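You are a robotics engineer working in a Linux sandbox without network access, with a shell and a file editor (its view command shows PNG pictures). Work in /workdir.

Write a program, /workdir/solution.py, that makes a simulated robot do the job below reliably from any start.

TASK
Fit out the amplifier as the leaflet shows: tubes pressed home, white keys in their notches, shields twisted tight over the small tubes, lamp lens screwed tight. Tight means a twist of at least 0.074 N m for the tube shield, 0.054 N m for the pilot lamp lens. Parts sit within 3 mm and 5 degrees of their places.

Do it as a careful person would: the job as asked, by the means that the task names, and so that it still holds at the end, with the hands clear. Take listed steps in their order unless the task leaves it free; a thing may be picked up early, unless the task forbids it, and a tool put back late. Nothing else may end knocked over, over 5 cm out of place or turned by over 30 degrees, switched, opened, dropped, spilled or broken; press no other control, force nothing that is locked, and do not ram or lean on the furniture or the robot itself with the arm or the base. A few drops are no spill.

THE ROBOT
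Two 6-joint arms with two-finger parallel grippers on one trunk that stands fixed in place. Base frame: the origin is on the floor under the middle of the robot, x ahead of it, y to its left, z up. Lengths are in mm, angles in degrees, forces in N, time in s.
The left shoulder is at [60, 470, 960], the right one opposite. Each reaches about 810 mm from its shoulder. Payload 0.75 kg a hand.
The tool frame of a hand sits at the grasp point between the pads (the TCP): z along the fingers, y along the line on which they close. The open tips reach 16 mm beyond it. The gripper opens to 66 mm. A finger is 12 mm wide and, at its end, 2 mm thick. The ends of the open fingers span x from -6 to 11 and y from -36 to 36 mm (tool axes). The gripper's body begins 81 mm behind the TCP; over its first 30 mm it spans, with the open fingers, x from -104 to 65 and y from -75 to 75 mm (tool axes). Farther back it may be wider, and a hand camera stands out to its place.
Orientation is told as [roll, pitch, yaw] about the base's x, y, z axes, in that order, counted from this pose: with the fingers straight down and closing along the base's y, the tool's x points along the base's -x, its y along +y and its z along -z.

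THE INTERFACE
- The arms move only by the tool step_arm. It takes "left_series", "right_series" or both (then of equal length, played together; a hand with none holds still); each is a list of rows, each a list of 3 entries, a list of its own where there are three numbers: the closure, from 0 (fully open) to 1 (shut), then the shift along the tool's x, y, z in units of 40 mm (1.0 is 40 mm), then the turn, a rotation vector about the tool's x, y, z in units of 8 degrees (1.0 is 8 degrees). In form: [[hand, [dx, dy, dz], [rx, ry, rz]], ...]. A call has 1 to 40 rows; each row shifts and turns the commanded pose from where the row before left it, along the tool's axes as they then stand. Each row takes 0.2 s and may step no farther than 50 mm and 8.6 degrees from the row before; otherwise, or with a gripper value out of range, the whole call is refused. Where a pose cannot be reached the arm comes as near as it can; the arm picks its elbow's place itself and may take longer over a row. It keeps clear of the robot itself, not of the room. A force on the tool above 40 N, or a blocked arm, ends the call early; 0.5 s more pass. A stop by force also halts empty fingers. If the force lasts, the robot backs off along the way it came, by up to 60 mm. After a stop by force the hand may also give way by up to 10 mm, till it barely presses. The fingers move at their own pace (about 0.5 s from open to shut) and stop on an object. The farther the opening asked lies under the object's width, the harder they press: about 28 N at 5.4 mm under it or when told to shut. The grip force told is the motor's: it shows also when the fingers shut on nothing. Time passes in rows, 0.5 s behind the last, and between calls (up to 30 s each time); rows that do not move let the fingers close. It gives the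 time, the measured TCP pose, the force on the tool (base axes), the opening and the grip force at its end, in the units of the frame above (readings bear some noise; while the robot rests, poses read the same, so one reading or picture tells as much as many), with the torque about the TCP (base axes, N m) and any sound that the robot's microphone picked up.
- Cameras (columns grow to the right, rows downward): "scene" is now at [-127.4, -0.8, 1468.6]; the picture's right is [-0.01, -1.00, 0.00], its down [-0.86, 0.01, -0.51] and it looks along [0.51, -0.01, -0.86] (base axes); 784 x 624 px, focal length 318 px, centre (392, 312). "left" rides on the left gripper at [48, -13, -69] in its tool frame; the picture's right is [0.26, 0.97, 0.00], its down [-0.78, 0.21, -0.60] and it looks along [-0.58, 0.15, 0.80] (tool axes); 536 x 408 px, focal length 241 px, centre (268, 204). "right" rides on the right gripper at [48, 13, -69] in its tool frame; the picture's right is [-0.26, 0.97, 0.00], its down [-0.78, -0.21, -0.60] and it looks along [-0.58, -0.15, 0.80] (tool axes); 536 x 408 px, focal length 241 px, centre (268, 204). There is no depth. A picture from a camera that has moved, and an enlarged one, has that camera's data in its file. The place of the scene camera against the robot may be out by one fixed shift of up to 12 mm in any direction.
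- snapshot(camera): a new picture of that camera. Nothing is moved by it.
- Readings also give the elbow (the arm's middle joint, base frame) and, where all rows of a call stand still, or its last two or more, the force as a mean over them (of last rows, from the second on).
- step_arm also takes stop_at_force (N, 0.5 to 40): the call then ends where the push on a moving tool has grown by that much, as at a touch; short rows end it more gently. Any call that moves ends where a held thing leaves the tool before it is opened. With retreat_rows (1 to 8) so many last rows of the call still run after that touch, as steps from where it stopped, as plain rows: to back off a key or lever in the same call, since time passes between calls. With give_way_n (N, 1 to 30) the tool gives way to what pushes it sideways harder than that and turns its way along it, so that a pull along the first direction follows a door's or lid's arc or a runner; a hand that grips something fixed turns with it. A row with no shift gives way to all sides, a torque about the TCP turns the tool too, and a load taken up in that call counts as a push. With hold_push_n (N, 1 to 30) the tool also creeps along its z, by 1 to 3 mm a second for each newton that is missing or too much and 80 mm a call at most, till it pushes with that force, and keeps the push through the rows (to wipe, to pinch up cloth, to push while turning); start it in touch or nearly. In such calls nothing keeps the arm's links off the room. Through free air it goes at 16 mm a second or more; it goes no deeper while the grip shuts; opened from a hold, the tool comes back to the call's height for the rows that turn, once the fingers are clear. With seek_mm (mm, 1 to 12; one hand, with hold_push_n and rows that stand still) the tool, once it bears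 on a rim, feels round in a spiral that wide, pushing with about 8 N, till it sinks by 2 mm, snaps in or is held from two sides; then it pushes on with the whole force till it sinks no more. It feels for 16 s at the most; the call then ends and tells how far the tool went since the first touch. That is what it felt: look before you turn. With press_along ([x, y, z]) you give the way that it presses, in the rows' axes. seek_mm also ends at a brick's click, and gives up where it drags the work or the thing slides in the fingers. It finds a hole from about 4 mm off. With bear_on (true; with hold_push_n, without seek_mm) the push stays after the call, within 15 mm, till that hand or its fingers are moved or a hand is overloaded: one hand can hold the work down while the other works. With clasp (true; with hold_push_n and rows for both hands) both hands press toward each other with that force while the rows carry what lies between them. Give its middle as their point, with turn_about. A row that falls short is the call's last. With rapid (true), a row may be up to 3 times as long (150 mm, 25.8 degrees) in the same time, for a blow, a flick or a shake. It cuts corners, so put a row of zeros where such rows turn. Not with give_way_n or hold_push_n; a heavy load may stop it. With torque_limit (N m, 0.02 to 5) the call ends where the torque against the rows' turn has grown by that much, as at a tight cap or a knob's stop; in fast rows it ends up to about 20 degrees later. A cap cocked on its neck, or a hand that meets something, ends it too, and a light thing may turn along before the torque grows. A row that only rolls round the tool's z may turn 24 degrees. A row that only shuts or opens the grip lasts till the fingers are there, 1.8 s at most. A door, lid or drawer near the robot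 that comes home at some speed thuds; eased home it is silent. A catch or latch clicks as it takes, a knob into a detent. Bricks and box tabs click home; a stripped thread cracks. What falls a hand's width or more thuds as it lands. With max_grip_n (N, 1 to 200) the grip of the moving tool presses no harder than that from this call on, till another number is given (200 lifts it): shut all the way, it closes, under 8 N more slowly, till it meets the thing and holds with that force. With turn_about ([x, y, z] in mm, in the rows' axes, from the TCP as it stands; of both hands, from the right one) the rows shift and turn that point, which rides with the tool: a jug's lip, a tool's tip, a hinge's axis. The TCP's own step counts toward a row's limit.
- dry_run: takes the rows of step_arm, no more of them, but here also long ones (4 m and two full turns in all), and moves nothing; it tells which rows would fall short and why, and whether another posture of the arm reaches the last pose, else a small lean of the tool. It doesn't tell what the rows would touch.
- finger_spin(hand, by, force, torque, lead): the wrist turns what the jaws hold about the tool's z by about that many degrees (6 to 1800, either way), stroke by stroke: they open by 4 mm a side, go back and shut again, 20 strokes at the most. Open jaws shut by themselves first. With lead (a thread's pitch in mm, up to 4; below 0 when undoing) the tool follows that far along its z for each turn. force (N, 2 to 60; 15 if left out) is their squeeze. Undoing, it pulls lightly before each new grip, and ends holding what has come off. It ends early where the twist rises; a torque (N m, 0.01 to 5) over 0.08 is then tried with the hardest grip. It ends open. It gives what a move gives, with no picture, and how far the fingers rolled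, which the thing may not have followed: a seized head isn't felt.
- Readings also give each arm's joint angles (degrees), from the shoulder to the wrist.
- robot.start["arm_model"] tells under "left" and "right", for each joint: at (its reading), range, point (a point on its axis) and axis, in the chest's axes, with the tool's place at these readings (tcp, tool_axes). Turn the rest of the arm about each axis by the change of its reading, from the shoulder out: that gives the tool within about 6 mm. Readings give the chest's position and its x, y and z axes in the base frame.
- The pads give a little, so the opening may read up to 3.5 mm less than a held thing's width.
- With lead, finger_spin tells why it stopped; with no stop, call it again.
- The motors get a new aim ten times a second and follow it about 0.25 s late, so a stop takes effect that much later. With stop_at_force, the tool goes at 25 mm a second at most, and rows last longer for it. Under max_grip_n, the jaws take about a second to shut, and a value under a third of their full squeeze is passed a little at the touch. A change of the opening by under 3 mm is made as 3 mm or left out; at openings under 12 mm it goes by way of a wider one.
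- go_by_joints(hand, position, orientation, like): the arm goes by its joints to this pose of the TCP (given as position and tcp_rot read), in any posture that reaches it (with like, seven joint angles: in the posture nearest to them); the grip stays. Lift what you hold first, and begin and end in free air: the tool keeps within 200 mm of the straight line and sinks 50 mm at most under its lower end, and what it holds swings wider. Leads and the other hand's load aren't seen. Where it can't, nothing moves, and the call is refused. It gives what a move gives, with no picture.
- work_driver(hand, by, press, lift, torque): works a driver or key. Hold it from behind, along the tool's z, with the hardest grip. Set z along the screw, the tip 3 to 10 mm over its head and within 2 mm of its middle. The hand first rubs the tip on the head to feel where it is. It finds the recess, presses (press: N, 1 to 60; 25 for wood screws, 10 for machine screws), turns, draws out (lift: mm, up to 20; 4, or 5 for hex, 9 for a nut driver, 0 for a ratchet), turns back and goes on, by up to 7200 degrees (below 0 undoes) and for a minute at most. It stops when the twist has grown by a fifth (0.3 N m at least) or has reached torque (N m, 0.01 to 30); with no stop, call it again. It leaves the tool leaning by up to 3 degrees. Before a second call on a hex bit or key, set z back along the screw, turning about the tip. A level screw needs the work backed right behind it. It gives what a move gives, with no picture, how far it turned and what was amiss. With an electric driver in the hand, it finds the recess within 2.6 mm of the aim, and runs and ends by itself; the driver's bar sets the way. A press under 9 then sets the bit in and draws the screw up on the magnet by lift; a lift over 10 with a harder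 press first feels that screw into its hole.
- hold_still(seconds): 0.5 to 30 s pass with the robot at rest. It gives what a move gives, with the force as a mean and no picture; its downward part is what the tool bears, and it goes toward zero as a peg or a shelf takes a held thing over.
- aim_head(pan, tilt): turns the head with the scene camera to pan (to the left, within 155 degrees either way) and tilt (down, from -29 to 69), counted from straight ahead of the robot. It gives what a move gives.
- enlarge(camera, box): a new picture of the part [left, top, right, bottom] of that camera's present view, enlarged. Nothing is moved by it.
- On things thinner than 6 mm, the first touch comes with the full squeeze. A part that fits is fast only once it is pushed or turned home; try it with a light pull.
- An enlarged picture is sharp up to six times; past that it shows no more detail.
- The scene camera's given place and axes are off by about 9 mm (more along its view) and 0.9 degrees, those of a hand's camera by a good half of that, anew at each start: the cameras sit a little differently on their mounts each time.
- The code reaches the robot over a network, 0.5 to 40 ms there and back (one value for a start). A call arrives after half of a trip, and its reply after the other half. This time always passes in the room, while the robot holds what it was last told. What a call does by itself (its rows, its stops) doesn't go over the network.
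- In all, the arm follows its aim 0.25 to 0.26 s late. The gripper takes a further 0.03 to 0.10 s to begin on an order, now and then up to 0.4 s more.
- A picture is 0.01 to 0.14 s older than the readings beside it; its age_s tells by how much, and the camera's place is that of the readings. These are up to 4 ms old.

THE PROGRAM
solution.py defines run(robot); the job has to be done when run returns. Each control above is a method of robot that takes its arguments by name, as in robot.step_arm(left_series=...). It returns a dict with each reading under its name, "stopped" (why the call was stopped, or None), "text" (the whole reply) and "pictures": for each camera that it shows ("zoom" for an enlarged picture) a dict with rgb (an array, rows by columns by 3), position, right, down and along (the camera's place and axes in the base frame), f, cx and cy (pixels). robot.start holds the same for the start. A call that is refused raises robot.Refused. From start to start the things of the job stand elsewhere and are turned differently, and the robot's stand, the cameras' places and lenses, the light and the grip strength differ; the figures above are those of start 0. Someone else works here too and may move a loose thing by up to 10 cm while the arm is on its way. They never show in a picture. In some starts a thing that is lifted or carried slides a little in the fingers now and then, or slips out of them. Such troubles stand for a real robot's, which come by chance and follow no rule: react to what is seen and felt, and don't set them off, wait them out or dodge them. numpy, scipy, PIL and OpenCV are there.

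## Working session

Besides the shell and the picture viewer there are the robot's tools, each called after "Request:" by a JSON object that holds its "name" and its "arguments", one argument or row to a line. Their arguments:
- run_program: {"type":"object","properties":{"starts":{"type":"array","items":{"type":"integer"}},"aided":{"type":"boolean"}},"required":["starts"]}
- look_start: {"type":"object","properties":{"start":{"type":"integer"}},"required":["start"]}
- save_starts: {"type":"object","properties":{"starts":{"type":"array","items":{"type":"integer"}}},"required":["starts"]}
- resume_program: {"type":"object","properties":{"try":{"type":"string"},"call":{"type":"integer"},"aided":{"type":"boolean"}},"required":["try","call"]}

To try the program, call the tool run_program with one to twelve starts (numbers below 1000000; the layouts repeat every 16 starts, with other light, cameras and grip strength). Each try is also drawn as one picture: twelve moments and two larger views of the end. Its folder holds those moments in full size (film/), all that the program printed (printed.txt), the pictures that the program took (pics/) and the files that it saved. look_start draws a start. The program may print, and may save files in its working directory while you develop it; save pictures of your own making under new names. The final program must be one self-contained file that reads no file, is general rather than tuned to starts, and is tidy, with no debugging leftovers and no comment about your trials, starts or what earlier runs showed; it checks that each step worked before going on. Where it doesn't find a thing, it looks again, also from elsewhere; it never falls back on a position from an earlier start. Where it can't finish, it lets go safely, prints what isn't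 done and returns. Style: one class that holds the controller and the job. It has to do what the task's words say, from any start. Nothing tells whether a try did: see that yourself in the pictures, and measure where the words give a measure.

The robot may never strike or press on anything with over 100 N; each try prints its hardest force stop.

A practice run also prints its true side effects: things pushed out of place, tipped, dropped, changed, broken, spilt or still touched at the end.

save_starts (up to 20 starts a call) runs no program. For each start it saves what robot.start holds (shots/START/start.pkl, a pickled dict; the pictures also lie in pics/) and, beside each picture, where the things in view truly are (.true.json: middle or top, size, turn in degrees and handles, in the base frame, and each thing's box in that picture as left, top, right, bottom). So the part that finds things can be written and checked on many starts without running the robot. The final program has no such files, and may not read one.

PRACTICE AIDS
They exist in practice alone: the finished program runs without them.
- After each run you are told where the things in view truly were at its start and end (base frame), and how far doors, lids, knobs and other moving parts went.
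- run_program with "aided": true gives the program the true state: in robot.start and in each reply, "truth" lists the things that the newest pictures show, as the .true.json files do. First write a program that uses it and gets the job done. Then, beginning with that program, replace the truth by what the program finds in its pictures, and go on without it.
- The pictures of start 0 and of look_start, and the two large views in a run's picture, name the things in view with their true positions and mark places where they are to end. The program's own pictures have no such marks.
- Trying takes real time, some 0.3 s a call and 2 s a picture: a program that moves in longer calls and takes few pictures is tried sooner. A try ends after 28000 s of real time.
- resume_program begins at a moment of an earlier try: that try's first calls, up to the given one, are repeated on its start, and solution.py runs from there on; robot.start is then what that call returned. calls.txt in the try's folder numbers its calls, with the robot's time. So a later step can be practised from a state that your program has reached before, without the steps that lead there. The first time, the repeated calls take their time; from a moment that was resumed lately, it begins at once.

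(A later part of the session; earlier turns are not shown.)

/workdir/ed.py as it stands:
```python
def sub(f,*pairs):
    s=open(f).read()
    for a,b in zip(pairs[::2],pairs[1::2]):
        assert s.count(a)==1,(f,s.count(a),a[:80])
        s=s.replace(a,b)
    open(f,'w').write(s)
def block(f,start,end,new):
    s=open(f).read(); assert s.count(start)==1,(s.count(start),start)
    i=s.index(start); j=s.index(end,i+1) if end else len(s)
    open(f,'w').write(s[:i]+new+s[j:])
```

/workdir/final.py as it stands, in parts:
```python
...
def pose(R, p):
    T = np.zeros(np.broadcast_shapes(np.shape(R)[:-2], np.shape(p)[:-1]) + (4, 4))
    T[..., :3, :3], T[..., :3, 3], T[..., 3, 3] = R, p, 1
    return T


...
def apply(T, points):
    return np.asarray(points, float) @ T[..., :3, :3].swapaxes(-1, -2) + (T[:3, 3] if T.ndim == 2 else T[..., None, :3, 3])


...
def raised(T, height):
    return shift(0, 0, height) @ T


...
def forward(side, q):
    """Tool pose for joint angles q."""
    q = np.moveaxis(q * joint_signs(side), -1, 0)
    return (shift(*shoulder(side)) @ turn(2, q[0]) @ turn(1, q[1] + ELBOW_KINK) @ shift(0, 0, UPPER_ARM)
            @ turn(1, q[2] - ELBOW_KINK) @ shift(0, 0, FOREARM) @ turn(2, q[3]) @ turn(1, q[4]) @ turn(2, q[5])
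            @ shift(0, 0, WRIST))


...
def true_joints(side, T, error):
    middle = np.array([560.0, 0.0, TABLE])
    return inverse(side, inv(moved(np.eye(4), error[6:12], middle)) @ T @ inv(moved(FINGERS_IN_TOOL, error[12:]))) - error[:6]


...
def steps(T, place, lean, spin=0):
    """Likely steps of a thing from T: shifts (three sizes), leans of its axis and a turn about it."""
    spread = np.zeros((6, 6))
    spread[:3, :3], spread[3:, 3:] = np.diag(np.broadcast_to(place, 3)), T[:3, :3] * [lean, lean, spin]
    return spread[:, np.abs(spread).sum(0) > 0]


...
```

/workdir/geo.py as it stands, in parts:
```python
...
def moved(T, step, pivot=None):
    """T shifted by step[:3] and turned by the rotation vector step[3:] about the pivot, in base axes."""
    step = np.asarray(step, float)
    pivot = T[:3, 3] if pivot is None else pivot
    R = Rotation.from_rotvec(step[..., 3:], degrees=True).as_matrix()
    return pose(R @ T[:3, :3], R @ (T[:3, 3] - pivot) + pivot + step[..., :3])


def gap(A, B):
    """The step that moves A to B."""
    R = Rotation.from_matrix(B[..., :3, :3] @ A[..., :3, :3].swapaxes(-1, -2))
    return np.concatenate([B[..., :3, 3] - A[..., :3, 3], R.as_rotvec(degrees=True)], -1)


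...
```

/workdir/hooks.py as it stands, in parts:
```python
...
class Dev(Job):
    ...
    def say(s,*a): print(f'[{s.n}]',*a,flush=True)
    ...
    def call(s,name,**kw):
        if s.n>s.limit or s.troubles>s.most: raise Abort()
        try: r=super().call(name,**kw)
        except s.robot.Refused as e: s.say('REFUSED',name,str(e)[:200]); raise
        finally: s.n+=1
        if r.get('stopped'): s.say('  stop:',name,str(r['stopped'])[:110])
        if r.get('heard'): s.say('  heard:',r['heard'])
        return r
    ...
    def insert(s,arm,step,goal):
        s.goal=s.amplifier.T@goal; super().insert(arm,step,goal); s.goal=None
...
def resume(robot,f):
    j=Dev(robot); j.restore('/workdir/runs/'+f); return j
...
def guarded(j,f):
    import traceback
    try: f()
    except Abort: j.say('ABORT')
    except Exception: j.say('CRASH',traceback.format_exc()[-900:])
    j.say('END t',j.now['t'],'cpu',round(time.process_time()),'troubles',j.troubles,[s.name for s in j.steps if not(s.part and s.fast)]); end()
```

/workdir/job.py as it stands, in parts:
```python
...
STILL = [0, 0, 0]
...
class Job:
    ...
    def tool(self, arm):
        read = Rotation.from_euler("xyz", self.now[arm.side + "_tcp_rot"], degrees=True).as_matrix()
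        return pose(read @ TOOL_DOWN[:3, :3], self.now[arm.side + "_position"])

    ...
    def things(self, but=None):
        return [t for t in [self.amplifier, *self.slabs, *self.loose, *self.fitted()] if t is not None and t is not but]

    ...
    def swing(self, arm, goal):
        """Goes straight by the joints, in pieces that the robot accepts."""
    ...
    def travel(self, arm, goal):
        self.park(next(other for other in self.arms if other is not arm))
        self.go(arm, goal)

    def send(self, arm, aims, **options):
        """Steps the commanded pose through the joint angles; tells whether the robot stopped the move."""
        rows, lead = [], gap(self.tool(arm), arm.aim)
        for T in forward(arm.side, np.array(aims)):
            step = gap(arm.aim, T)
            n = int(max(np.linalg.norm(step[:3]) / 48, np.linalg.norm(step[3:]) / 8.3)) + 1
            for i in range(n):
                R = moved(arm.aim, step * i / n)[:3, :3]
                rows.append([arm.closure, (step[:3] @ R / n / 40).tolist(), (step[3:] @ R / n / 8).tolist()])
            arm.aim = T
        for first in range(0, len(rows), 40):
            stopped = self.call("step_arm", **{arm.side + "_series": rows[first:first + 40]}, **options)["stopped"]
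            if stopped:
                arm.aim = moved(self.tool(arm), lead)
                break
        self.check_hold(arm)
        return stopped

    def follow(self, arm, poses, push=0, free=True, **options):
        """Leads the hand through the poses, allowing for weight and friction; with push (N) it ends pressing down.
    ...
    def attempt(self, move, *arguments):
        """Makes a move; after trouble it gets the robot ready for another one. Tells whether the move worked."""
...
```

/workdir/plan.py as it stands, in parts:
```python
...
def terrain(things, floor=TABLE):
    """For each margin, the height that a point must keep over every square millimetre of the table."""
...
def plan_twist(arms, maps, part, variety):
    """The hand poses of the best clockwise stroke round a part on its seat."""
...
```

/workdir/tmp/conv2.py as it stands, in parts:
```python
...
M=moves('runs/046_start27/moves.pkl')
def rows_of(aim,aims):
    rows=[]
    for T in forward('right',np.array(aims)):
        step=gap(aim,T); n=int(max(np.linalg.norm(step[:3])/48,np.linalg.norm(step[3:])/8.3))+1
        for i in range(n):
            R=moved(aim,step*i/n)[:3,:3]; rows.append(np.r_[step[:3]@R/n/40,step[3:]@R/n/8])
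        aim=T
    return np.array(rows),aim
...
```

Request:
{"name": "resume_program", "arguments": {
  "try": "045_start27",
  "call": 776
}}

```text
start 27: the program ran to its end; ended at 1277 s after 107 calls; force stops 0; side effects: none; picture: runs/047_start27/film.png
truly, at the start (base frame, mm): amplifier chassis middle [520.0, -65.0, 801.0], turned -90.0 degrees; power tube middle [531.0, 314.0, 793.0], turned -50.0 degrees; power tube middle [532.0, 247.0, 793.0], turned -145.0 degrees; rectifier tube middle [585.0, 194.0, 755.0], turned 169.0 degrees; small glass tube middle [473.0, 315.0, 779.0], turned -90.0 degrees; small glass tube middle [473.0, 245.0, 779.0], turned -90.0 degrees; small glass tube middle [407.0, 173.0, 751.0], turned 149.0 degrees; tube shield middle [473.0, -290.0, 763.0], turned -48.0 degrees; tube shield middle [578.0, -418.0, 753.0], turned 0.0 degrees; tube shield middle [525.0, -290.0, 763.0], turned 161.0 degrees; pilot lamp lens middle [578.0, -268.0, 749.0], turned 27.0 degrees; shield board middle [505.0, -355.0, 744.0], turned -90.0 degrees; tube holder middle [505.0, 245.0, 749.0], turned -90.0 degrees; yellow patch lead middle [641.0, -410.0, 748.0]; amplifier leaflet middle [761.0, -67.0, 873.0], turned -89.0 degrees
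truly, at the end (base frame, mm): amplifier chassis middle [520.0, -65.0, 801.0], turned -90.0 degrees; power tube middle [556.0, -65.0, 841.0], turned -90.0 degrees; power tube middle [556.0, -7.0, 841.0], turned -89.0 degrees; rectifier tube middle [556.0, -123.0, 835.0], turned -93.0 degrees; tube shield middle [480.0, -20.0, 827.0], turned -16.0 degrees; tube shield middle [480.0, 50.0, 827.0], turned 140.0 degrees; tube shield middle [480.0, -90.0, 827.0], turned 76.0 degrees; pilot lamp lens middle [480.0, -175.0, 811.0], turned 28.0 degrees; shield board middle [505.0, -355.0, 744.0], turned -90.0 degrees; amplifier leaflet middle [761.0, -67.0, 873.0], turned -89.0 degrees; yellow patch lead middle [641.0, -410.0, 748.0]; black cable mat middle [680.0, -435.0, 742.0], turned -90.0 degrees; green patch lead middle [719.0, -410.0, 748.0]; yellow plug middle [621.0, -516.0, 751.0], turned 0.0 degrees; yellow plug middle [661.0, -516.0, 751.0], turned 0.0 degrees; green plug middle [699.0, -516.0, 751.0], turned 0.0 degrees
 at its end (1 is at the shoulder); short by 893.0 mm and 0.0 degrees; no clear posture reaches the last pose from here)'}
[778] {'stopped': None, 'text': "right hand would fall short: row 1 (row 1: the arm would meet the robot's body; short by 890.0 mm and 0.0 degrees; no clear posture reaches the last pose from here)"}
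[780] start [ -3.4  -5.2 -26.   -1.7   2.4  -0.1]
[790] updown [ -6.8  -4.1 -26.7  -1.9   2.5   0. ]
[800] updown [ -2.6  -6.2 -24.7  -1.7   2.2  -0.1]
[810] updown [ -5.5  -3.4 -25.4  -1.9   2.5   0. ]
[815] start [ -3.2  -3.5 -23.5  -1.7   2.    0. ]
[825] roll [ -4.4  -4.6 -22.1  -1.5   2.   -0.2]
[835] roll [ -5.8  -5.3 -22.8  -1.7   2.2  -0.2]
[845] roll [ -4.3  -3.2 -22.8  -1.6   2.3  -0.3]
[850] start [ -3.8  -4.  -24.9  -1.6   1.9   0. ]
[860] roll+updown [ -5.3  -4.7 -25.5  -1.9   2.4  -0.1]
[870] roll+updown [ -3.2  -4.1 -24.9  -1.6   2.1  -0.1]
[880] roll+updown [ -4.3  -3.4 -24.1  -1.7   2.2  -0.3]
[880] END t 1277.3 cpu 1 troubles 0 ['pilot lamp lens']
.                                                                                                                                                                                                                                                                                                                                                                                                                                                                                                                                                                                                                                                                                                                                                                                                                                                                                                                                                                                                                                                                                                                                                                                                                                                                                                                                                                                                                                                                                                                                                            .
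```

```bash
cd /workdir && cat >> tmp/conv2.py <<'E'
print('H2')
aim=A; drift=np.zeros(3)
for m in M[2:12]:
    T=forward('right',np.array(m['aims'][-1])); Rm=forward('right',m['q0'])[:3,:3]
    D=T[:3,3]-aim[:3,3]; drift+=Rm@aim[:3,:3].T@D-D; 
    if m is M[2] or m is M[3]:
        rows,_=rows_of(aim,m['aims']); print(m['n'],D); print((rows*[40,40,40,8,8,8])[[0,1,2,12,-3,-2,-1]])
    aim=T
print(drift*6/5)
E
./py tmp/conv2.py | tail -18; grep -n "would\|reach" runs/047_start27/printed.txt | cut -c1-400
```

```text
H2
783 [-1.19 -2.78  1.93]
[[  2.17   0.35   9.19   1.39   0.96   4.88]
 [ -0.11  -0.16  -0.14   0.86  -0.07   4.95]
 [ -0.11  -0.16  -0.14   0.86  -0.07   4.95]
 [ -0.05  -0.17  -0.07   0.86  -0.06   4.95]
 [ -0.04  -0.19   0.06   0.87  -0.06   4.93]
 [  0.     0.     0.     0.     0.     0.  ]
 [ -1.02   0.44 -10.    -0.91   0.82  -0.2 ]]
784 [ 1.19  2.78 -1.93]
[[ -3.18   2.21 -11.23  -0.96   0.91   0.1 ]
 [  1.49  -1.37  -0.41  -0.9    0.08  -5.17]
 [  0.05   0.15  -0.02  -0.86   0.06  -4.94]
 [  0.97   0.13   0.09  -0.87   0.31  -4.86]
 [  0.12   0.14   0.13  -0.85   0.06  -4.94]
 [  0.     0.     0.     0.     0.     0.  ]
 [  2.51   0.94  10.96   0.51   1.2   -0.11]]
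[-0.06  0.01 -0.02]
2:[778] {'stopped': None, 'text': 'every row is in reach', 'every row is in reach': ''}
3:[778] {'stopped': None, 'text': 'right hand would fall short: row 1 (row 1: joint 5 at its end (1 is at the shoulder); short by 893.0 mm and 0.0 degrees; no clear posture reaches the last pose from here)'}
4:[778] {'stopped': None, 'text': "right hand would fall short: row 1 (row 1: the arm would meet the robot's body; short by 890.0 mm and 0.0 degrees; no clear posture reaches the last pose from here)"}
```

```bash
cd /workdir && cat > solution.py <<'E'
import sys; sys.path.insert(0,'/workdir')
from hooks import *
def run(robot):
    j=resume(robot,'045_start27/state_776.pkl')
    def go():
        arm=j.arms[1]; step=j.steps[9]
        move=plan_twist(j.arms,terrain(j.things(step.part)),step.part,0); stroke=raised(move.stroke,90)
        q=true_joints('right',stroke[0],arm.error)
        def anchor():
            j.swing(arm,q+[0,-2,0,0,0,0]); j.swing(arm,q); j.call('hold_still',seconds=.5)
        def probe(tag):
            for d in ([0,0,.5],[0,0,-.5]): j.call('step_arm',right_series=[[arm.closure,d,STILL]]+[[arm.closure,STILL,STILL]]*2)
            g=gap(arm.aim,j.tool(arm)); j.say(tag,((g[:3]-[-4,-4,-25])@arm.aim[:3,:3]).round(1),(g[3:]-[-1.7,2.2,0])@arm.aim[:3,:3])
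        def row(d,r): return [arm.closure,(np.array(d)/40).tolist(),(np.array(r)/8).tolist()]
        def pair(d,r):
            R=Rotation.from_rotvec(r,degrees=True); return [row(d,r),row(-R.inv().apply(d),-np.array(r))]
        j.travel(arm,q)
        tests=dict(A=[row(STILL,[.86,-.07,4.95])]*20+[row(STILL,[-.86,.07,-4.95])]*20,
                   B=([row([.15,0,0],STILL)]*19+[row([-.15*19,0,0],STILL)])*2,
                   B2=([row([.15,0,0],[0,0,.2])]*1+[row([-.15,0,0],[0,0,-.2])]*0+[row([.15,0,0],[0,0,-.2])])*19+[row([-.15*38,0,0],STILL)],
                   C=pair([0,0,-10],[0,1.5,0])*20, D=pair([2,0,0],[0,0,5])*20, E=pair([.4,0,0],[0,0,8])*20)
        for name,rows in tests.items():
            anchor(); probe('start')
            for k in range(4): j.call('step_arm',right_series=rows)
            probe(name)
    guarded(j,go)
E
```

```text
(no output)
```

Request:
{"name": "resume_program", "arguments": {
  "try": "045_start27",
  "call": 776
}}

```text
start 27: the program ran to its end; ended at 1319 s after 68 calls; force stops 0; side effects: none; picture: runs/048_start27/film.png
truly, at the start (base frame, mm): amplifier chassis middle [520.0, -65.0, 801.0], turned -90.0 degrees; power tube middle [531.0, 314.0, 793.0], turned -50.0 degrees; power tube middle [532.0, 247.0, 793.0], turned -145.0 degrees; rectifier tube middle [585.0, 194.0, 755.0], turned 169.0 degrees; small glass tube middle [473.0, 315.0, 779.0], turned -90.0 degrees; small glass tube middle [473.0, 245.0, 779.0], turned -90.0 degrees; small glass tube middle [407.0, 173.0, 751.0], turned 149.0 degrees; tube shield middle [473.0, -290.0, 763.0], turned -48.0 degrees; tube shield middle [578.0, -418.0, 753.0], turned 0.0 degrees; tube shield middle [525.0, -290.0, 763.0],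 turned 161.0 degrees; pilot lamp lens middle [578.0, -268.0, 749.0], turned 27.0 degrees; shield board middle [505.0, -355.0, 744.0], turned -90.0 degrees; tube holder middle [505.0, 245.0, 749.0], turned -90.0 degrees; yellow patch lead middle [641.0, -410.0, 748.0]; amplifier leaflet middle [761.0, -67.0, 873.0], turned -89.0 degrees
truly, at the end (base frame, mm): amplifier chassis middle [520.0, -65.0, 801.0], turned -90.0 degrees; power tube middle [556.0, -65.0, 841.0], turned -90.0 degrees; power tube middle [556.0, -7.0, 841.0], turned -89.0 degrees; rectifier tube middle [556.0, -123.0, 835.0], turned -93.0 degrees; small glass tube middle [480.0, -90.0, 824.0], turned 11.0 degrees; tube shield middle [480.0, -20.0, 827.0], turned -16.0 degrees; tube shield middle [480.0, 50.0, 827.0], turned 140.0 degrees; tube shield middle [480.0, -90.0, 827.0], turned 76.0 degrees; pilot lamp lens middle [480.0, -175.0, 811.0], turned 28.0 degrees; shield board middle [505.0, -355.0, 744.0], turned -90.0 degrees; amplifier leaflet middle [761.0, -67.0, 873.0], turned -89.0 degrees; yellow patch lead middle [641.0, -410.0, 748.0]; black cable mat middle [680.0, -435.0, 742.0], turned -90.0 degrees; green patch lead middle [719.0, -410.0, 748.0]; yellow plug middle [621.0, -516.0, 751.0], turned 0.0 degrees; yellow plug middle [661.0, -516.0, 751.0], turned 0.0 degrees
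[783] start [-3. -1. -1.] [-0.1 -0.3  0.2]
[789] A [-0.3 -1.3  1.7] [0.3 0.2 0.1]
[794] start [-0.   0.9 -0.4] [-0.1 -0.1  0.2]
[800] B [-10.2  -1.6  -0.8] [-0.  -0.2  0.5]
[805] start [-2.4  0.  -2.2] [-0.  -0.4 -0.1]
[811] B2 [-8.5  1.4  0.6] [-0.  -0.3 -0. ]
[816] start [-1.6  0.4 -2.9] [-0.1 -0.1  0.2]
[822] C [-5.6  2.1 -4. ] [-0.  -0.3  0.1]
[827] start [-2.3  0.5 -2.2] [-0.1 -0.2  0.1]
[833] D [-0.7  3.2 -1.1] [-0.1 -0.2  0.1]
[838] start [-1.4  1.  -1.2] [-0.  0. -0.]
[844] E [-2.2  3.8 -2.7] [-0.  -0.1  0.4]
[844] END t 1318.6 cpu 1 troubles 0 ['pilot lamp lens']
.                                                                                                                                                                                                                                                                                                                                                                                                                                                                                                                                                                                                                                                                                                                                                                                                                                                                                                                                                                                                                                                                                                                                                                                                                                                                                                                                                                                                                                                                                                                                                            .
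```

```bash
cd /workdir && cat > tmp/conv3.py <<'E'
import sys; sys.path.insert(0,'/workdir')
from hooks import *
np.set_printoptions(precision=2)
src=open('tmp/conv2.py').read().split('def play_rows')[0]; exec(src)
def play_rows(T,rows,mode):
    for r in rows:
        d=r[:3]*40; w=r[3:]*8
        if mode=='tool.1': d=d.round(1)
        if mode=='tool.1r': d=d.round(1); w=w.round(1)
        if mode=='trunc.1': d=np.trunc(d*10)/10
        if mode=='trunc3': d=np.trunc(r[:3]*1000)/1000*40
        if mode=='dead.2' : d=d*(np.linalg.norm(d)>.2)
        T=T@pose(Rotation.from_rotvec(w,degrees=True).as_matrix(),d)
        if mode.startswith('base'): T[:3,3]=T[:3,3].round(1)
        if mode=='base+e': T[:3,:3]=Rotation.from_euler('xyz',Rotation.from_matrix((T@TOOL_DOWN)[:3,:3]).as_euler('xyz',degrees=True).round(1),degrees=True).as_matrix()@TOOL_DOWN[:3,:3]
    return T
A=forward('right',np.array(M[1]['aims'][-1]))
def row(d,r): return np.r_[np.array(d)/40,np.array(r)/8]
def pair(d,r):
    R=Rotation.from_rotvec(r,degrees=True); return [row(d,r),row(-R.inv().apply(d),-np.array(r))]
tests=dict(A=[row(STILL,[.86,-.07,4.95])]*20+[row(STILL,[-.86,.07,-4.95])]*20,
                   B=([row([.15,0,0],STILL)]*19+[row([-.15*19,0,0],STILL)])*2,
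                   B2=([row([.15,0,0],[0,0,.2])]*1+[row([.15,0,0],[0,0,-.2])])*19+[row([-.15*38,0,0],STILL)],
                   C=pair([0,0,-10],[0,1.5,0])*20, D=pair([2,0,0],[0,0,5])*20, E=pair([.4,0,0],[0,0,8])*20)
for mode in ('tool.1','tool.1r','trunc.1','trunc3','base','base+e'):
    aim=T=A
    for m in M[2:12]:
        rows,aim=rows_of(aim,m['aims']); T=play_rows(T,rows,mode)
    print(mode,gap(aim,T)*6/5)
    print('    ',*[f'{k}{gap(A,play_rows(A,v*4,mode))[:3]@A[:3,:3]}' for k,v in tests.items()])
E
./py tmp/conv3.py
```

```text
tool.1 [-3.51 -3.28 -0.13 -0.    0.   -0.  ]
     A[0. 0. 0.] B[ 7.2  0.  -0. ] B2[ 7.6   0.05 -0.  ] C[-3.05  0.    0.35] D[-0.79  1.99 -0.  ] E[-0.8   3.47  0.  ]
tool.1r [-3.56 -1.62 -0.19 -2.98  0.86 -5.9 ]
     A[0. 0. 0.] B[ 7.2  0.  -0. ] B2[ 7.6   0.05 -0.  ] C[-3.05  0.    0.35] D[-0.79  1.99 -0.  ] E[-0.8   3.47  0.  ]
trunc.1 [ 2.6   2.33  2.44 -0.    0.   -0.  ]
     A[0. 0. 0.] B[-7.2  0.   0. ] B2[-7.6   0.03  0.  ] C[ 4.74  0.   -7.85] D[ 7.88 -5.28  0.  ] E[ 8.23 -3.34  0.  ]
trunc3 [ 0.5   2.18  0.38 -0.    0.   -0.  ]
     A[0. 0. 0.] B[-4.48  0.    0.  ] B2[-4.48  0.03  0.  ] C[ 1.66  0.   -2.97] D[ 2.68 -0.91 -0.  ] E[ 3.03 -0.84 -0.  ]
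base [-2.53 -3.01  0.15 -0.    0.   -0.  ]
     A[ 0.   -0.   -0.02] B[-8.48  4.81 -3.2 ] B2[-8.98  5.06 -3.11] C[ 0.   -0.   -0.02] D[ 0.   -0.   -0.02] E[ 0.   -0.   -0.02]
base+e [-2.29 -3.13 -0.21  0.89 -0.15  0.29]
     A[ 0.   -0.   -0.02] B[-8.48  4.81 -3.2 ] B2[-8.98  5.06 -3.11] C[ 0.   -0.   -0.02] D[ 0.   -0.   -0.02] E[ 0.   -0.   -0.02]
```

```bash
cd /workdir && mkdir -p old/c10 && cp geo.py parts.py plan.py job.py hooks.py old/c10/ && cat > tmp/e1.py <<'E'
import sys; sys.path.insert(0,'/workdir')
from ed import *
sub('job.py','''        """Steps the commanded pose through the joint angles; tells whether the robot stopped the move."""
        rows, lead = [], gap(self.tool(arm), arm.aim)
        for T in forward(arm.side, np.array(aims)):
            step = gap(arm.aim, T)
            n = int(max(np.linalg.norm(step[:3]) / 48, np.linalg.norm(step[3:]) / 8.3)) + 1
            for i in range(n):
                R = moved(arm.aim, step * i / n)[:3, :3]
                rows.append([arm.closure, (step[:3] @ R / n / 40).tolist(), (step[3:] @ R / n / 8).tolist()])
            arm.aim = T
''','''        """Steps the commanded pose through the joint angles; tells whether the robot stopped the move.

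        The robot takes shifts in tenths of a millimetre, so what is left over goes into the next row."""
        rows, lead = [], gap(self.tool(arm), arm.aim)
        for T in forward(arm.side, np.array(aims)):
            lengths = np.linalg.norm(gap(arm.aim, T).reshape(2, 3), axis=1)
            for rows_left in range(int(max(lengths / (48, 8.3))) + 1, 0, -1):
                step, spin = gap(arm.aim, T).reshape(2, 3) @ arm.aim[:3, :3] / rows_left
                step, spin = step.round(1), spin.round(2)
                rows.append([arm.closure, (step / 40).tolist(), (spin / 8).tolist()])
                arm.aim = arm.aim @ pose(Rotation.from_rotvec(spin, degrees=True).as_matrix(), step)
''')
E
./py tmp/e1.py; cat > solution.py <<'E'
import sys; sys.path.insert(0,'/workdir')
from hooks import *
def run(robot):
    j=resume(robot,'045_start27/state_776.pkl')
    def go():
        arm=j.arms[1]; step=j.steps[9]
        move=plan_twist(j.arms,terrain(j.things(step.part)),step.part,0); stroke=raised(move.stroke,60)
        q=true_joints('right',stroke[0],arm.error)
        def show(tag): j.say(tag,gap(arm.aim,j.tool(arm)).round(1))
        def probe(tag):
            for d in ([0,0,.5],[0,0,-.5]): j.call('step_arm',right_series=[[arm.closure,d,STILL]]+[[arm.closure,STILL,STILL]]*2)
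            show(tag)
        j.travel(arm,q); probe('start')
        for k in range(15):
            j.follow(arm,stroke[1:],free=False); j.follow(arm,stroke[::-1],free=False)
            if k%3==2: probe('strokes')
        j.attempt(j.fasten,step)
    guarded(j,go)
E
```

```text
(no output)
```

Request:
{"name": "resume_program", "arguments": {
  "try": "045_start27",
  "call": 776
}}

```text
start 27: the program ran to its end; ended at 1443 s after 111 calls; force stops 0; side effects: none; picture: runs/049_start27/film.png
truly, at the start (base frame, mm): amplifier chassis middle [520.0, -65.0, 801.0], turned -90.0 degrees; power tube middle [531.0, 314.0, 793.0], turned -50.0 degrees; power tube middle [532.0, 247.0, 793.0], turned -145.0 degrees; rectifier tube middle [585.0, 194.0, 755.0], turned 169.0 degrees; small glass tube middle [473.0, 315.0, 779.0], turned -90.0 degrees; small glass tube middle [473.0, 245.0, 779.0], turned -90.0 degrees; small glass tube middle [407.0, 173.0, 751.0], turned 149.0 degrees; tube shield middle [473.0, -290.0, 763.0], turned -48.0 degrees; tube shield middle [578.0, -418.0, 753.0], turned 0.0 degrees; tube shield middle [525.0, -290.0, 763.0], turned 161.0 degrees; pilot lamp lens middle [578.0, -268.0, 749.0], turned 27.0 degrees; shield board middle [505.0, -355.0, 744.0], turned -90.0 degrees; tube holder middle [505.0, 245.0, 749.0], turned -90.0 degrees; yellow patch lead middle [641.0, -410.0, 748.0]; amplifier leaflet middle [761.0, -67.0, 873.0], turned -89.0 degrees
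truly, at the end (base frame, mm): amplifier chassis middle [520.0, -65.0, 801.0], turned -90.0 degrees; power tube middle [556.0, -65.0, 841.0], turned -90.0 degrees; power tube middle [556.0, -7.0, 841.0], turned -89.0 degrees; rectifier tube middle [556.0, -123.0, 835.0], turned -93.0 degrees; small glass tube middle [480.0, -90.0, 824.0], turned 11.0 degrees; tube shield middle [480.0, -20.0, 827.0], turned -16.0 degrees; tube shield middle [480.0, 50.0, 827.0], turned 140.0 degrees; tube shield middle [480.0, -90.0, 827.0], turned 76.0 degrees; pilot lamp lens middle [480.0, -175.0, 808.0], turned 15.0 degrees; shield board middle [505.0, -355.0, 744.0], turned -90.0 degrees; amplifier leaflet middle [761.0, -67.0, 873.0], turned -89.0 degrees; yellow patch lead middle [641.0, -410.0, 748.0]; black cable mat middle [680.0, -435.0, 742.0], turned -90.0 degrees; green patch lead middle [719.0, -410.0, 748.0]; yellow plug middle [621.0, -516.0, 751.0], turned 0.0 degrees; yellow plug middle [661.0, -516.0, 751.0], turned 0.0 degrees
 -0.3] -120 F[-4.  -1.6 -4.5] M[0.04, -0.19, 0.02] w17.5 g27.5
[850]    stroke [-0.3 -0.1  1.9] -120 F[1.9 1.1 2.3] M[-0.12, 0.06, -0.03] w16.8 g27.7
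[854]    stroke [-1.6 -0.5  1.5] -120 F[2.1 1.1 0.4] M[0.0, 0.18, -0.04] w17.7 g27.8
[858]    stroke [-0.2  0.   2.4] -120 F[2.6 2.8 5.7] M[-0.02, 0.09, 0.04] w17.7 g28.4
[864]    stroke [-0.5 -0.2 -0.8] -120 F[ 5.3  3.6 -0.4] M[-0.03, 0.01, -0.04] w16.8 g27.9
[868]    stroke [-1.  -0.4  1.3] -120 F[3.3 4.  2.6] M[0.05, 0.03, 0.02] w17.7 g28.2
[872]   stop: step_arm stopped in row 8 (right hand): the torque grew by the amount asked; the commanded pose is now the measured one
[872]    stroke [0.5 0.1 2. ] -28 F[0.5 0.8 5.5] M[-0.12, 0.12, -0.15] w16.8 g28.2
[884]   stop: step_arm stopped in row 7 (right hand): the torque grew by the amount asked; the commanded pose is now the measured one
[884]    stroke [-1.3 -0.4 -2.2] -28 F[1.2 0.5 0.8] M[-0.08, 0.02, -0.16] w16.8 g27.3
[885]   turned 1135 True
[887] END t 1442.9 cpu 4 troubles 0 []
.                                                                                                                                                                                                                                                                                                                                                                                                                                                                                                                                                                                                                                                                                                                                                                                                                                                                                                                                                                                                                                                                                                                                                                                                                                                                                                                                                                                                                                                                                                                                                            .
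```

```bash
cd /workdir && grep -v '^\. \|^$' runs/049_start27/printed.txt | cut -c1-170
```

```text
[780] start [ -3.1  -5.  -25.5  -1.4   2.3  -0.3]
[788] strokes [ -4.4  -2.9 -24.9  -1.5   2.1  -0. ]
[796] strokes [ -4.3  -4.1 -25.6  -2.    2.5  -0.1]
[804] strokes [ -4.7  -5.2 -24.7  -1.8   2.5  -0.2]
[812] strokes [ -4.4  -4.1 -23.5  -1.7   2.3   0.1]
[820] strokes [ -5.1  -3.8 -25.9  -1.9   2.4   0. ]
[820] STATE fasten pilot lamp lens t=1261 cpu=1
[824] height pilot lamp lens 4.1 m0.58/129 
[831] tighten pilot lamp lens right 120 tilt10
[833]    stroke [-1.8 -0.3 -0.6] -120 F[5.9 5.8 1.2] M[0.01, 0.01, 0.01] w17.5 g28.3
[837]    stroke [-0.4 -0.2  2.5] -120 F[-0.2 -1.7 -3.3] M[-0.03, -0.14, 0.03] w16.8 g27.5
[841]    stroke [-0.5 -0.3  1.4] -120 F[-0.9 -0.1 -2.6] M[0.03, -0.09, 0.04] w17.7 g27.7
[846]    stroke [ 0.5  0.3 -0.3] -120 F[-4.  -1.6 -4.5] M[0.04, -0.19, 0.02] w17.5 g27.5
[850]    stroke [-0.3 -0.1  1.9] -120 F[1.9 1.1 2.3] M[-0.12, 0.06, -0.03] w16.8 g27.7
[854]    stroke [-1.6 -0.5  1.5] -120 F[2.1 1.1 0.4] M[0.0, 0.18, -0.04] w17.7 g27.8
[858]    stroke [-0.2  0.   2.4] -120 F[2.6 2.8 5.7] M[-0.02, 0.09, 0.04] w17.7 g28.4
[864]    stroke [-0.5 -0.2 -0.8] -120 F[ 5.3  3.6 -0.4] M[-0.03, 0.01, -0.04] w16.8 g27.9
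[868]    stroke [-1.  -0.4  1.3] -120 F[3.3 4.  2.6] M[0.05, 0.03, 0.02] w17.7 g28.2
[872]   stop: step_arm stopped in row 8 (right hand): the torque grew by the amount asked; the commanded pose is now the measured one
[872]    stroke [0.5 0.1 2. ] -28 F[0.5 0.8 5.5] M[-0.12, 0.12, -0.15] w16.8 g28.2
[884]   stop: step_arm stopped in row 7 (right hand): the torque grew by the amount asked; the commanded pose is now the measured one
[884]    stroke [-1.3 -0.4 -2.2] -28 F[1.2 0.5 0.8] M[-0.08, 0.02, -0.16] w16.8 g27.3
[885]   turned 1135 True
[887] END t 1442.9 cpu 4 troubles 0 []
```

```bash
cd /workdir && cat parts.py
```

```text
from geo import *

# ---------------------------------------------------------------- the loose things
# A part's frame: z up along its axis from the face on which it is seated, the white key toward -x.
# thread: degrees from its first catch to tight; entry: how far above its seat it can first touch.


def lathe_edges(eye, profile, sharp=()):
    """Outline and sharp rims of a turned body whose profile lists (radius, z) from the bottom up."""
    r, z = np.array(profile, float).T
    out_r, out_z = np.diff(z), -np.diff(r)
    away, toward = np.hypot(*eye[:2]), np.arctan2(eye[1], eye[0])
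    lead = out_r * r[:-1] - out_z * (eye[2] - z[:-1])
    marks = [np.zeros((0, 6))]
    for k in range(len(r) - 1):
        if k:
            rim = circle(r[k], z[k], n=32)
            below, above = (out_r[j] * (rim[:, :2] @ eye[:2]) / r[k] > lead[j] for j in (k - 1, k))
            marks.append(rim[below | above if k in sharp else below != above])
        if abs(lead[k]) < abs(out_r[k]) * away:
            for a in toward + np.array([1, -1]) * np.arccos(lead[k] / (out_r[k] * away)):
                ends = [(r[j] * np.cos(a), r[j] * np.sin(a), z[j]) for j in (k, k + 1)]
                marks.append(segment(*ends, int(np.hypot(out_r[k], out_z[k]) / 2.5) + 1))
    return np.vstack(marks)


def lathe_points(profile):
    return np.vstack([ring(r * 1.02, z) for r, z in profile])


def disc(radius, z0, z1):
    return [(0, z0), (radius, z0), (radius, z1), (0, z1)]


def facing(eye, radius, heights, angles=(-40, 0, 40)):
    """Points on the side of an upright cylinder that faces the eye."""
    a = np.radians(heading(eye) + np.array(angles))
    return np.vstack([np.c_[radius * np.cos(a), radius * np.sin(a), np.full(len(a), z)] for z in heights])


def surround(eye, radius, z0, z1):
    """Points that appear just outside an upright cylinder."""
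    centre = UP * (z0 + z1) / 2
    sight = unit(eye - centre)
    across = unit(np.cross(UP, sight))
    half = (z1 - z0) / 2 * np.hypot(*sight[:2]) + radius * abs(sight[2])
    offsets = np.r_[grid((-radius - 4, radius + 4), np.linspace(-0.7, 0.7, 5) * half, [0]),
                    grid(np.array([-0.5, 0, 0.5]) * radius, (-half - 4, half + 4), [0])]
    return centre + offsets @ np.array([across, np.cross(sight, across), sight])


def dome(radius, z0, top):
    return [(0, z0)] + [(radius * np.cos(a), z0 + (top - z0) * np.sin(a)) for a in (0, 0.5, 1.0)] + [(0, top)]


def part_kind(marks, opaque, **facts):
    """A kind of part. Its rough model has more marks, which help to recognise it but would bias a fine fit."""
    def model(rough):
        return Bag(marks=lambda eye: [np.vstack(rows) for rows in marks(eye, rough)], opaque=opaque)

    return Bag(**vars(model(False)), rough=model(True), **facts)


def tube_kind(name, glass, mica, micas, top, pins, base_tones=None):
    foot, girth = (25.4, 15.9) if base_tones else (0, glass)
    cap = dome(glass, top - 0.72 * glass - 1, top)
    bodies = [disc(mica, z - 0.3, z + 0.3) for z in micas] + [cap]
    base = [(0, 0), (girth, 0), (girth, 24), (14.6, foot), (0, foot)]

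    def marks(eye, rough):
        edges = [lathe_edges(eye, body) for body in bodies] + [lathe_edges(eye, [(glass, foot), (glass, cap[0][1])])]
        edges += [segment(p + UP * (pins[1] + 1), p + UP * (0 if foot else 5), 5) for p in facing(eye, pins[0] - 1, [0], (-60, -25, 0, 25, 60))]
        plate = facing(eye, mica / 2, np.linspace(micas[0] + 3, micas[1] - 2, 6), (-60, 0, 60))
        getter, outside = facing(eye, glass * 1.03, cap[0][1] + np.array([0.5, 2.5])), surround(eye, girth, 0, top)
        tones = [spots(plate, {SOOT: 0.3, DARK: 0.4}), spots(getter, {WOOD: -0.6}), spots(outside, {SOOT: -0.6, DARK: -0.4})]
        if foot:
            edges.append(lathe_edges(eye, base, (1,)))
            tones.append(spots(facing(eye, girth + 0.4, (4, 9, 15, 21), (-50, -17, 17, 50)), base_tones))
        if rough:
            legs = facing(eye, pins[0] - 1, np.array([0.2, 0.5, 0.8]) * pins[1], (-60, 0, 60))
            edges.append(lathe_edges(eye, [(0.65 * mica, z) for z in micas]))
            tones += [spots(np.r_[plate, getter, ring(0.6 * glass, top - 0.7, n=6), legs], {GLOSS: 1, GAUDY: -1.5}),
                      spots(legs, {PALE: 0.5}), spots(outside, {WOOD: 0.6, GLOSS: -1, GAUDY: -1.5})]
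        return edges, tones

    opaque = [hull(lathe_points(body)) for body in bodies + [base] * (foot > 0)]
    pieces = [lathe_points([(glass, foot)] + cap[1:]), lathe_points(disc(pins[0], pins[1], 0))] + [lathe_points(base)] * (foot > 0)
    return part_kind(marks, opaque, name=name, pieces=pieces, radius=glass, girth=girth, low=pins[1], top=top,
                     keyed=foot > 0, thread=0, entry=-pins[1])


def shield_kind():
    can = [(0, 0), (13.6, 0), (13.2, 3.4), (13.2, 58), (11.5, 60), (0, 60)]

    def marks(eye, rough):
        skin, outside = facing(eye, 13.7, np.linspace(5, 55, 7)), surround(eye, 13.4, 0, 60)
        edges, tones = [lathe_edges(eye, can, (1, 4))], [spots(skin, {PALE: 0.4}), spots(outside, {PALE: -0.7})]
        for radius, z, count in [(11.85, -0.1, 28)] * int(eye[2] < 0) + [(4.9, 60.1, 16)] * int(eye[2] > 60):
            edges.append(circle(radius, z, n=count))
            tones.append(spots(ring(radius / 2, z, n=count // 4), {DARK: 1.2}))
        if rough:
            edges += [segment(p + 6 * UP, p + 54 * UP, 8) for p in facing(eye, 13.5, [0], (-50, -25, 0, 25, 50))]
            tones += [spots(skin, {LIGHT: 0.5, GLOSS: 0.4, GAUDY: -1.5}), spots(outside, {LIGHT: -0.9, GAUDY: -2})]
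        return edges, tones

    return part_kind(marks, [hull(lathe_points(can)) + [0, 0, 0, 0.3]], name="shield", pieces=[lathe_points(can)],
                     radius=13.2, girth=13.4, low=0, top=60, keyed=False, thread=90, entry=57)


def lens_kind():
    collar, jewel = disc(9.3, 0, 11.9), [(0, 11.9), (7.85, 11.9), (7.25, 14.6), (4.6, 17.2), (0, 18)]

    def marks(eye, rough):
        edges = [lathe_edges(eye, collar, (1, 2)), lathe_edges(eye, jewel, (1,))]
        tones = [spots(np.r_[ring(7.6, 14.4), ring(4.7, 17.6, n=6)], {AMBER: 2 + rough}), spots(facing(eye, 9.6, (3, 8)), {AMBER: -1})]
        if eye[2] < 0:
            edges.append(circle(4.5, -0.1, n=16))
            tones += [spots(ring(2.5, -0.1, n=6), {DARK: 1}), spots(ring(7, -0.1), {PALE: 0.5})]
        return edges * (1 + rough), tones

    return part_kind(marks, [hull(lathe_points(p)) for p in (collar, jewel)], name="lens", pieces=[lathe_points(collar[1:3] + jewel[2:])],
                     radius=9.3, girth=9.3, low=0, top=18, keyed=False, thread=1080, entry=10)


def box_edges(x, y, z, counts):
    corner = grid(x, y, z)
    return np.vstack([segment(corner[i], corner[i | k], counts[k // 2]) for i in range(8) for k in (1, 2, 4) if not i & k])


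def key_model():
    """The white key of a big tube: a bar that is lighter than the base beside it."""
    box = (-19.75, -15.9), (-2.7, 2.7), (0.7, 22)
    edges, heights = box_edges(*box, (8, 3, 2)), np.linspace(4, 18, 8)
    covered, beside = (facing(np.array([-1, 0, 0]), 16.3, heights, angles) for angles in ((-3, 3), (-30, 30)))
    white = np.r_[grid([-20], (-1.2, 1.2), heights), grid([-18], (-3, 3), heights)]

    def marks(eye, rough):
        if not rough:
            return [edges], [spots(white, {DARK: -0.6, RED: -0.2})]
        in_front = float(abs(heading(-eye)) < 60)
        return [edges], [spots(covered + 20 * unit(eye - covered), {DARK: -in_front}), spots(beside, {DARK: in_front})]

    return part_kind(marks, [block(*box), hull(drum(16.2, 0, 25)), hull(drum(14.5, 25, 60))])


def slab_kind(name, half_x, half_y, height, holes=(), wooden=1):
    box = (-half_x, half_x), (-half_y, half_y), (0, height)
    face = grid(np.linspace(-0.9, 0.9, 6) * half_x, np.linspace(-0.95, 0.95, 10) * half_y, [height + 0.5])
    edges = np.vstack([box_edges(*box, (3, half_y // 3, half_x // 3))] + [circle(r, height, at) for r, at in holes])
    around = box_edges((-half_x - 9, half_x + 9), (-half_y - 9, half_y + 9), (height, height + 1), (0, 5, 4))[:, :3]
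    tones = np.vstack([spots(face, {WOOD: 0.5 * wooden}), spots(around, {WOOD: 0.5})])
    return Bag(name=name, marks=lambda eye: (edges, tones), opaque=[block(*box)], pieces=[grid(*box)], top=height, low=0)


POWER = tube_kind("power tube", 14.45, 12.5, (31.4, 61.9), 78, (9.8, -11), {DARK: 0.7, RED: -2, GAUDY: -1.5})
RECTIFIER = tube_kind("rectifier", 14.45, 12.5, (31.4, 49.9), 66, (9.8, -11), {RED: 2.5})
SMALL = tube_kind("small tube", 10.5, 9.0, (7.3, 34.7), 47, (5.6, -7))
SHIELD, LENS, KEY = shield_kind(), lens_kind(), key_model()
HOLES = [(10.3, (27.5, y)) for y in (70, 0, -70)] + [(6.6, (-32, y)) for y in (70, 0, -70)]
HOLDER, BOARD = slab_kind("holder", 60, 105, 19, HOLES), slab_kind("board", 60, 85, 9, wooden=-1)
PARTS = [POWER, RECTIFIER, SMALL, SHIELD, LENS]
for _kind in (*PARTS, HOLDER, BOARD):
    _kind.solids = [hull(points) for points in _kind.pieces]


def middle(kind, T):
    return apply(T, [[0, 0, (kind.low + kind.top) / 2]])[..., 0, :]


def lying(kind, direction, lean=90):
    """Pose of a part about its middle, with its top leaning toward the direction."""
    return turn(2, direction) @ turn(1, lean) @ shift(0, 0, -(kind.low + kind.top) / 2)


def steps(T, place, lean, spin=0):
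    """Likely steps of a thing from T: shifts (three sizes), leans of its axis and a turn about it."""
    spread = np.zeros((6, 6))
    spread[:3, :3], spread[3:, 3:] = np.diag(np.broadcast_to(place, 3)), T[:3, :3] * [lean, lean, spin]
    return spread[:, np.abs(spread).sum(0) > 0]


def merit(view, model, T, level=-1, slack=0):
    """Evidence for the model at T, less what marks gather by chance; the view may be out by the slack (mm)."""
    marks, offsets = visible_marks(view, model, T), np.linspace(-slack, slack, 5 if slack else 1)
    poses = shift(*view.eye[:3, :3] @ grid(offsets, offsets, [0]).T) @ T
    return evidence(view, marks, poses, level).max() - 0.15 * full_score(marks)


def scan(view, model, attitudes, places, level, keep, apart=12):
    """The best few poses of the model among all attitudes at all places."""
    found = []
    cells = np.floor(places[:, :2] / 160).astype(int)
    for cell in np.unique(cells, axis=0):
        near = places[(cells == cell).all(1)]
        for attitude in attitudes:
            T = shift(*near.mean(0)) @ attitude
            marks = [m[::2] for m in model.marks(apply(inv(T), view.eye[:3, 3]))]
            marks = [m[~hidden(m[:, :3], apply(inv(T), view.eye[:3, 3]), model.opaque)] for m in marks]
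            poses = shift(*near.T) @ attitude
            score = evidence(view, marks, poses, level)
            for _ in range(3):
                i = np.argmax(score)
                found.append((score[i], poses[i], near[i]))
                score[np.linalg.norm(near - near[i], axis=1) < apart] = -np.inf
    best = []
    for _, T, place in sorted(found, key=lambda f: -f[0]):
        if all(np.linalg.norm(place - p) > apart or angle_between(T[:3, 2], B[:3, 2]) > 50 for B, p in best):
            best.append((T, place))
            if len(best) == keep:
                break
    return [T for T, _ in best]


def mosaic(tiles):
    """Enlarged pictures of one camera view as one picture."""
    cx, cy = (max(t[key] for t in tiles) for key in ("cx", "cy"))
    size = [int(max(c - t[key] + t["rgb"].shape[axis] for t in tiles)) for c, key, axis in ((cx, "cx", 1), (cy, "cy", 0))]
    rgb = np.zeros((size[1], size[0], 3), np.uint8)
    for t in tiles:
        offset = np.array([[1, 0, cx - t["cx"]], [0, 1, cy - t["cy"]]])
        cv2.warpAffine(np.asarray(t["rgb"], np.uint8), offset, size, rgb, cv2.INTER_NEAREST, cv2.BORDER_TRANSPARENT)
    return dict(tiles[0], rgb=rgb, cx=cx, cy=cy)


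def find_amplifier(view, level_camera):
    """The amplifier's pose. As it stands level on the table, it can serve to correct the camera's height and lean."""
    places = grid(np.arange(380, 780, 8), np.arange(-300, 300, 8), [TABLE + DECK])
    places = where_shown(view, places - [12, 0, 0], view.tones[GREEN] > 0) + [12, 0, 0]
    if not len(places):
        return None
    T = scan(view, AMPLIFIER, turn(2, np.arange(-30, 31, 3)), places, 0, 1)[0]
    found = fit([view], AMPLIFIER, T, steps(T, (8, 8, 12 * level_camera), 1.2 * level_camera, 2))
    level = shift(*found.T[:2, 3], TABLE + DECK) @ turn(2, heading(found.T[:3, 0]))
    eye = level @ inv(found.T) @ view.eye
    back = shift(*(view.eye - eye)[:2, 3], 0)
    view.eye = back @ eye
    return back @ level if found.match > 0.3 else None


def find_slab(view, kind):
    places = grid(np.arange(300, 740, 6), np.arange(-600, 600, 6), [TABLE])
    places = places[in_view(view, places + UP * kind.top)]
    found = [fit([view], kind, T, steps(T, (4, 4, 0), 0, 3), rounds=2)
             for T in scan(view, kind, turn(2, np.arange(-36, 37, 4)), places, 0, 6, 25)]
    return max(found, key=lambda f: f.score)


def upright(T):
    return T[2, 2] > 0.8


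def lowest(kind, T):
    return apply(T, np.vstack(kind.pieces))[:, 2].min()


def footing(slabs, kind, T, eye, floor):
    """Slides a part along the line of sight until it rests on the floor, on the board or in one of the holder's holes."""
    centre = middle(kind, T)

    def resting(height):
        return shift(*((centre - eye) * (height - lowest(kind, T)) / (centre - eye)[2])) @ T

    for slab in slabs:
        sunk = slab.kind is HOLDER and upright(T)
        P = resting(TABLE + slab.kind.top + kind.low * sunk)
        at = apply(inv(slab.T), middle(kind, P))
        if floor == TABLE and (np.abs(at[:2]) < slab.kind.pieces[0][-1, :2]).all() and (sunk or slab.kind is BOARD):
            return P
    return resting(floor)


def guess_parts(view, kind, area, slabs, floor, keep, leaning=False):
    """Likely poses of a kind in one view; the area lists places (x, y) over a floor of that height."""
    near, slack = ((2 * int(mm * view.scale) + 1,) * 2 for mm in (1.5, 6))
    cue = cv2.dilate(cv2.blur(view.tones[AMBER] if kind is LENS else -view.tones[WOOD], near), np.ones(slack, np.uint8)) > 0.3
    around, found = np.arange(0, 360, 30 if kind is LENS else 10), []
    standing = np.r_[[lying(kind, 0, 0)], lying(kind, around[::6], 25)[:6 * leaning]]
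    fallen = np.vstack([lying(kind, around, lean) for lean in ((90, 137) if kind is LENS else (90,))])  # the lens can rest on its jewel
    for height, attitudes in ((kind.girth + 3, fallen), ((kind.top - kind.low) / 2 + 6, standing)):
        places = where_shown(view, np.c_[area, np.full(len(area), floor + height)], cue)
        found += scan(view, kind.rough, attitudes, places, int(view.scale < 2), keep)
    found = [fit([view], kind.rough, T, steps(T, (2.5, 2.5, 0), 5), middle(kind, T), (1, 2, 2), 60, 3).T for T in found]
    return [Bag(kind=kind, T=footing(slabs, kind, T, view.eye[:3, 3], floor)) for T in found]


def outline(thing):
    return apply(thing.T, np.vstack(thing.kind.pieces))


def shadow(view, part):
    """The solid that covers all that a part, with some room round it, takes up in the view."""
    return hull(np.r_[outline(part), 0.75 * outline(part) + 0.25 * view.eye[:3, 3]]) - [0, 0, 0, np.interp(view.eye[2, 3], (1000, 1400), (1.5, 4))]


def end_for_end(kind, T):
    return T @ shift(0, 0, kind.low + kind.top) @ turn(0, 180)


def squared(kind, T):
    """The nearest pose in which the part stands exactly upright or lies exactly level."""
    axis = UP if upright(T) else unit(T[:3, 2] * [1, 1, 0])
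    return moved(T, np.r_[0, 0, 0, unit(np.cross(T[:3, 2], axis)) * angle_between(T[:3, 2], axis)], middle(kind, T))


def identify(views, place, slabs, floor, expected):
    """The part that close views show near the place, with its merit per view and its lead over the pose turned end for end."""
    area = place[:2] + grid(*[np.arange(-45, 46, 3)] * 2)

    def refined(kind, T, samples=120, lean=4):
        T = fit(views, kind, T, steps(T, (2, 2, 3), lean), middle(kind, T), (0, 1, 2, 3), samples, 3).T
        fine, rough = (np.mean(np.sort([merit(view, model, T, slack=1.2) for view in views])[len(views) > 2:]) for model in (kind, kind.rough))
        doubt = 4 * max(TABLE - 4 - lowest(kind, T), 0) + 10 * (kind not in expected)
        return Bag(kind=kind, T=T, fine=fine - doubt, merit=rough)

    def best_of(fits):
        return max(fits, key=lambda f: f.fine + f.merit / 2)

    guesses = [g for kind in PARTS for view in views[-2:] for g in guess_parts(view, kind, area, slabs, floor, 2, True)]
    guesses.sort(key=lambda g: -sum(merit(view, g.kind.rough, g.T, 1) for view in views))
    if not guesses:
        return None
    best = best_of(refined(g.kind, g.T, 60) for g in guesses[:10] + [g for g in guesses[10:] if g.kind is LENS][:3])
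    best, lead = best_of([best, refined(best.kind, best.T)]), np.inf
    if not upright(best.T):
        other = best_of(refined(best.kind, end_for_end(best.kind, best.T) @ shift(0, 0, z)) for z in (-4, 0, 4))
        best, lead = best_of([best, other]), abs(best.fine - other.fine) * len(views)
    if upright(best.T) or best.kind is LENS:
        square = refined(best.kind, squared(best.kind, best.T), lean=0)
        best = square if square.fine > 0.75 * best.fine else best
    best.lead = lead
    return best


def faces_key(view, T, within):
    return abs(heading(-apply(inv(T), view.eye[:3, 3]))) < within


def fit_key(views, T):
    return fit(views, KEY, T, steps(T, 0.3, 0, 4), levels=(1, 2, 3, 3), samples=48).T


def find_key(views, T):
    """The tube's pose turned to where its key is seen best, and whether that is beyond doubt."""
    angles = np.arange(0, 360, 4)
    merits = np.array([sum(merit(view, KEY.rough, P, 1) for view in views) for P in T @ turn(2, angles)])
    rival = merits[np.abs(wrapped(angles - angles[np.argmax(merits)])) > 30].max()
    T = fit_key(views, T @ turn(2, angles[np.argmax(merits)]))
    return T, merits.max() > max(rival, 0) + 14 and any(faces_key(view, T, 48) for view in views)
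```

```bash
cd /workdir && grep -h -B3 -A3 "REFUSED\|no free way" runs/04[2-5]_start*/printed.txt | grep -v '^\. ' | cut -c1-260 | head -60
```

```text
[643]   follow m0.62/139 [ 1.  -0.1 -0. ] | true-est [-1.   0.4 -0.3] tilt 91/91
[645]   follow m0.56/142 [-0.   0.1  0.3] | true-est [-1.   0.3 -0.6] tilt 91/91
[651]   took F[ 3.   1.9 -1.5] M[0.01, 0.05, 0.03] w25.8 g30.8 [ 0.2  0.   0.3  0.1 -0.2  0. ]
[652] REFUSED go_by_joints it found no way there; nothing moved
[654] REFUSED go_by_joints it found no way there; nothing moved
[661]   hold 55 56 58 [-0.3 -0.1 -0.5 -0.   0.1  0. ] | true-est [-0.4 -0.1  0.9] tilt 2/1
[661]   learn right m0.62 n32 None
[663]   hold 59 57 57 [ 0.2  0.1 -0.   0.3 -0.3 -0. ] | true-est [-1.  -0.4  0.3] tilt 1/0
--
[764]   follow m0.73/104 [ 1.9 -0.4  0.1] | true-est [ 1.  -0.5 -0.5] tilt 90/89
[766]   follow m0.68/102 [-0.1  0.1  0.3] | true-est [ 1.1 -0.6 -0.8] tilt 90/89
[771]   took F[-2.  -0.7  1.2] M[0.0, 0.05, -0.02] w26.0 g32.6 [ 0.8  0.  -0.5 -0.3 -0.  -0.1]
[772] REFUSED go_by_joints it found no way there; nothing moved
Trouble: no free way for the arm
[773] recover
[780]   hold 32 33 33 [-0.  -0.6 -0.2 -1.6  0.1 -0. ] | true-est [-0.3 -0.9 -0.3] tilt 1/1
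[784] STATE survey  t=1069 cpu=168
--
[326]    p0 [-1.3 -0.5  0.3  0.2  0.6  1.9] F[ 4.3 -5.3 -0.6] M[0.01, 0.02, -0.03] w27.5 g33.5
[328] STATE advance rectifier tube t=457 cpu=128
[328] slide left cost 17 [-24.8 -14.3   0. ]
Trouble: no free way for the arm
[329] recover
[330] STATE survey  t=460 cpu=129
[336] survey amp [570.7  43.9] -0.2 [array([550., 354.]), array([ 541., -256.])]
```

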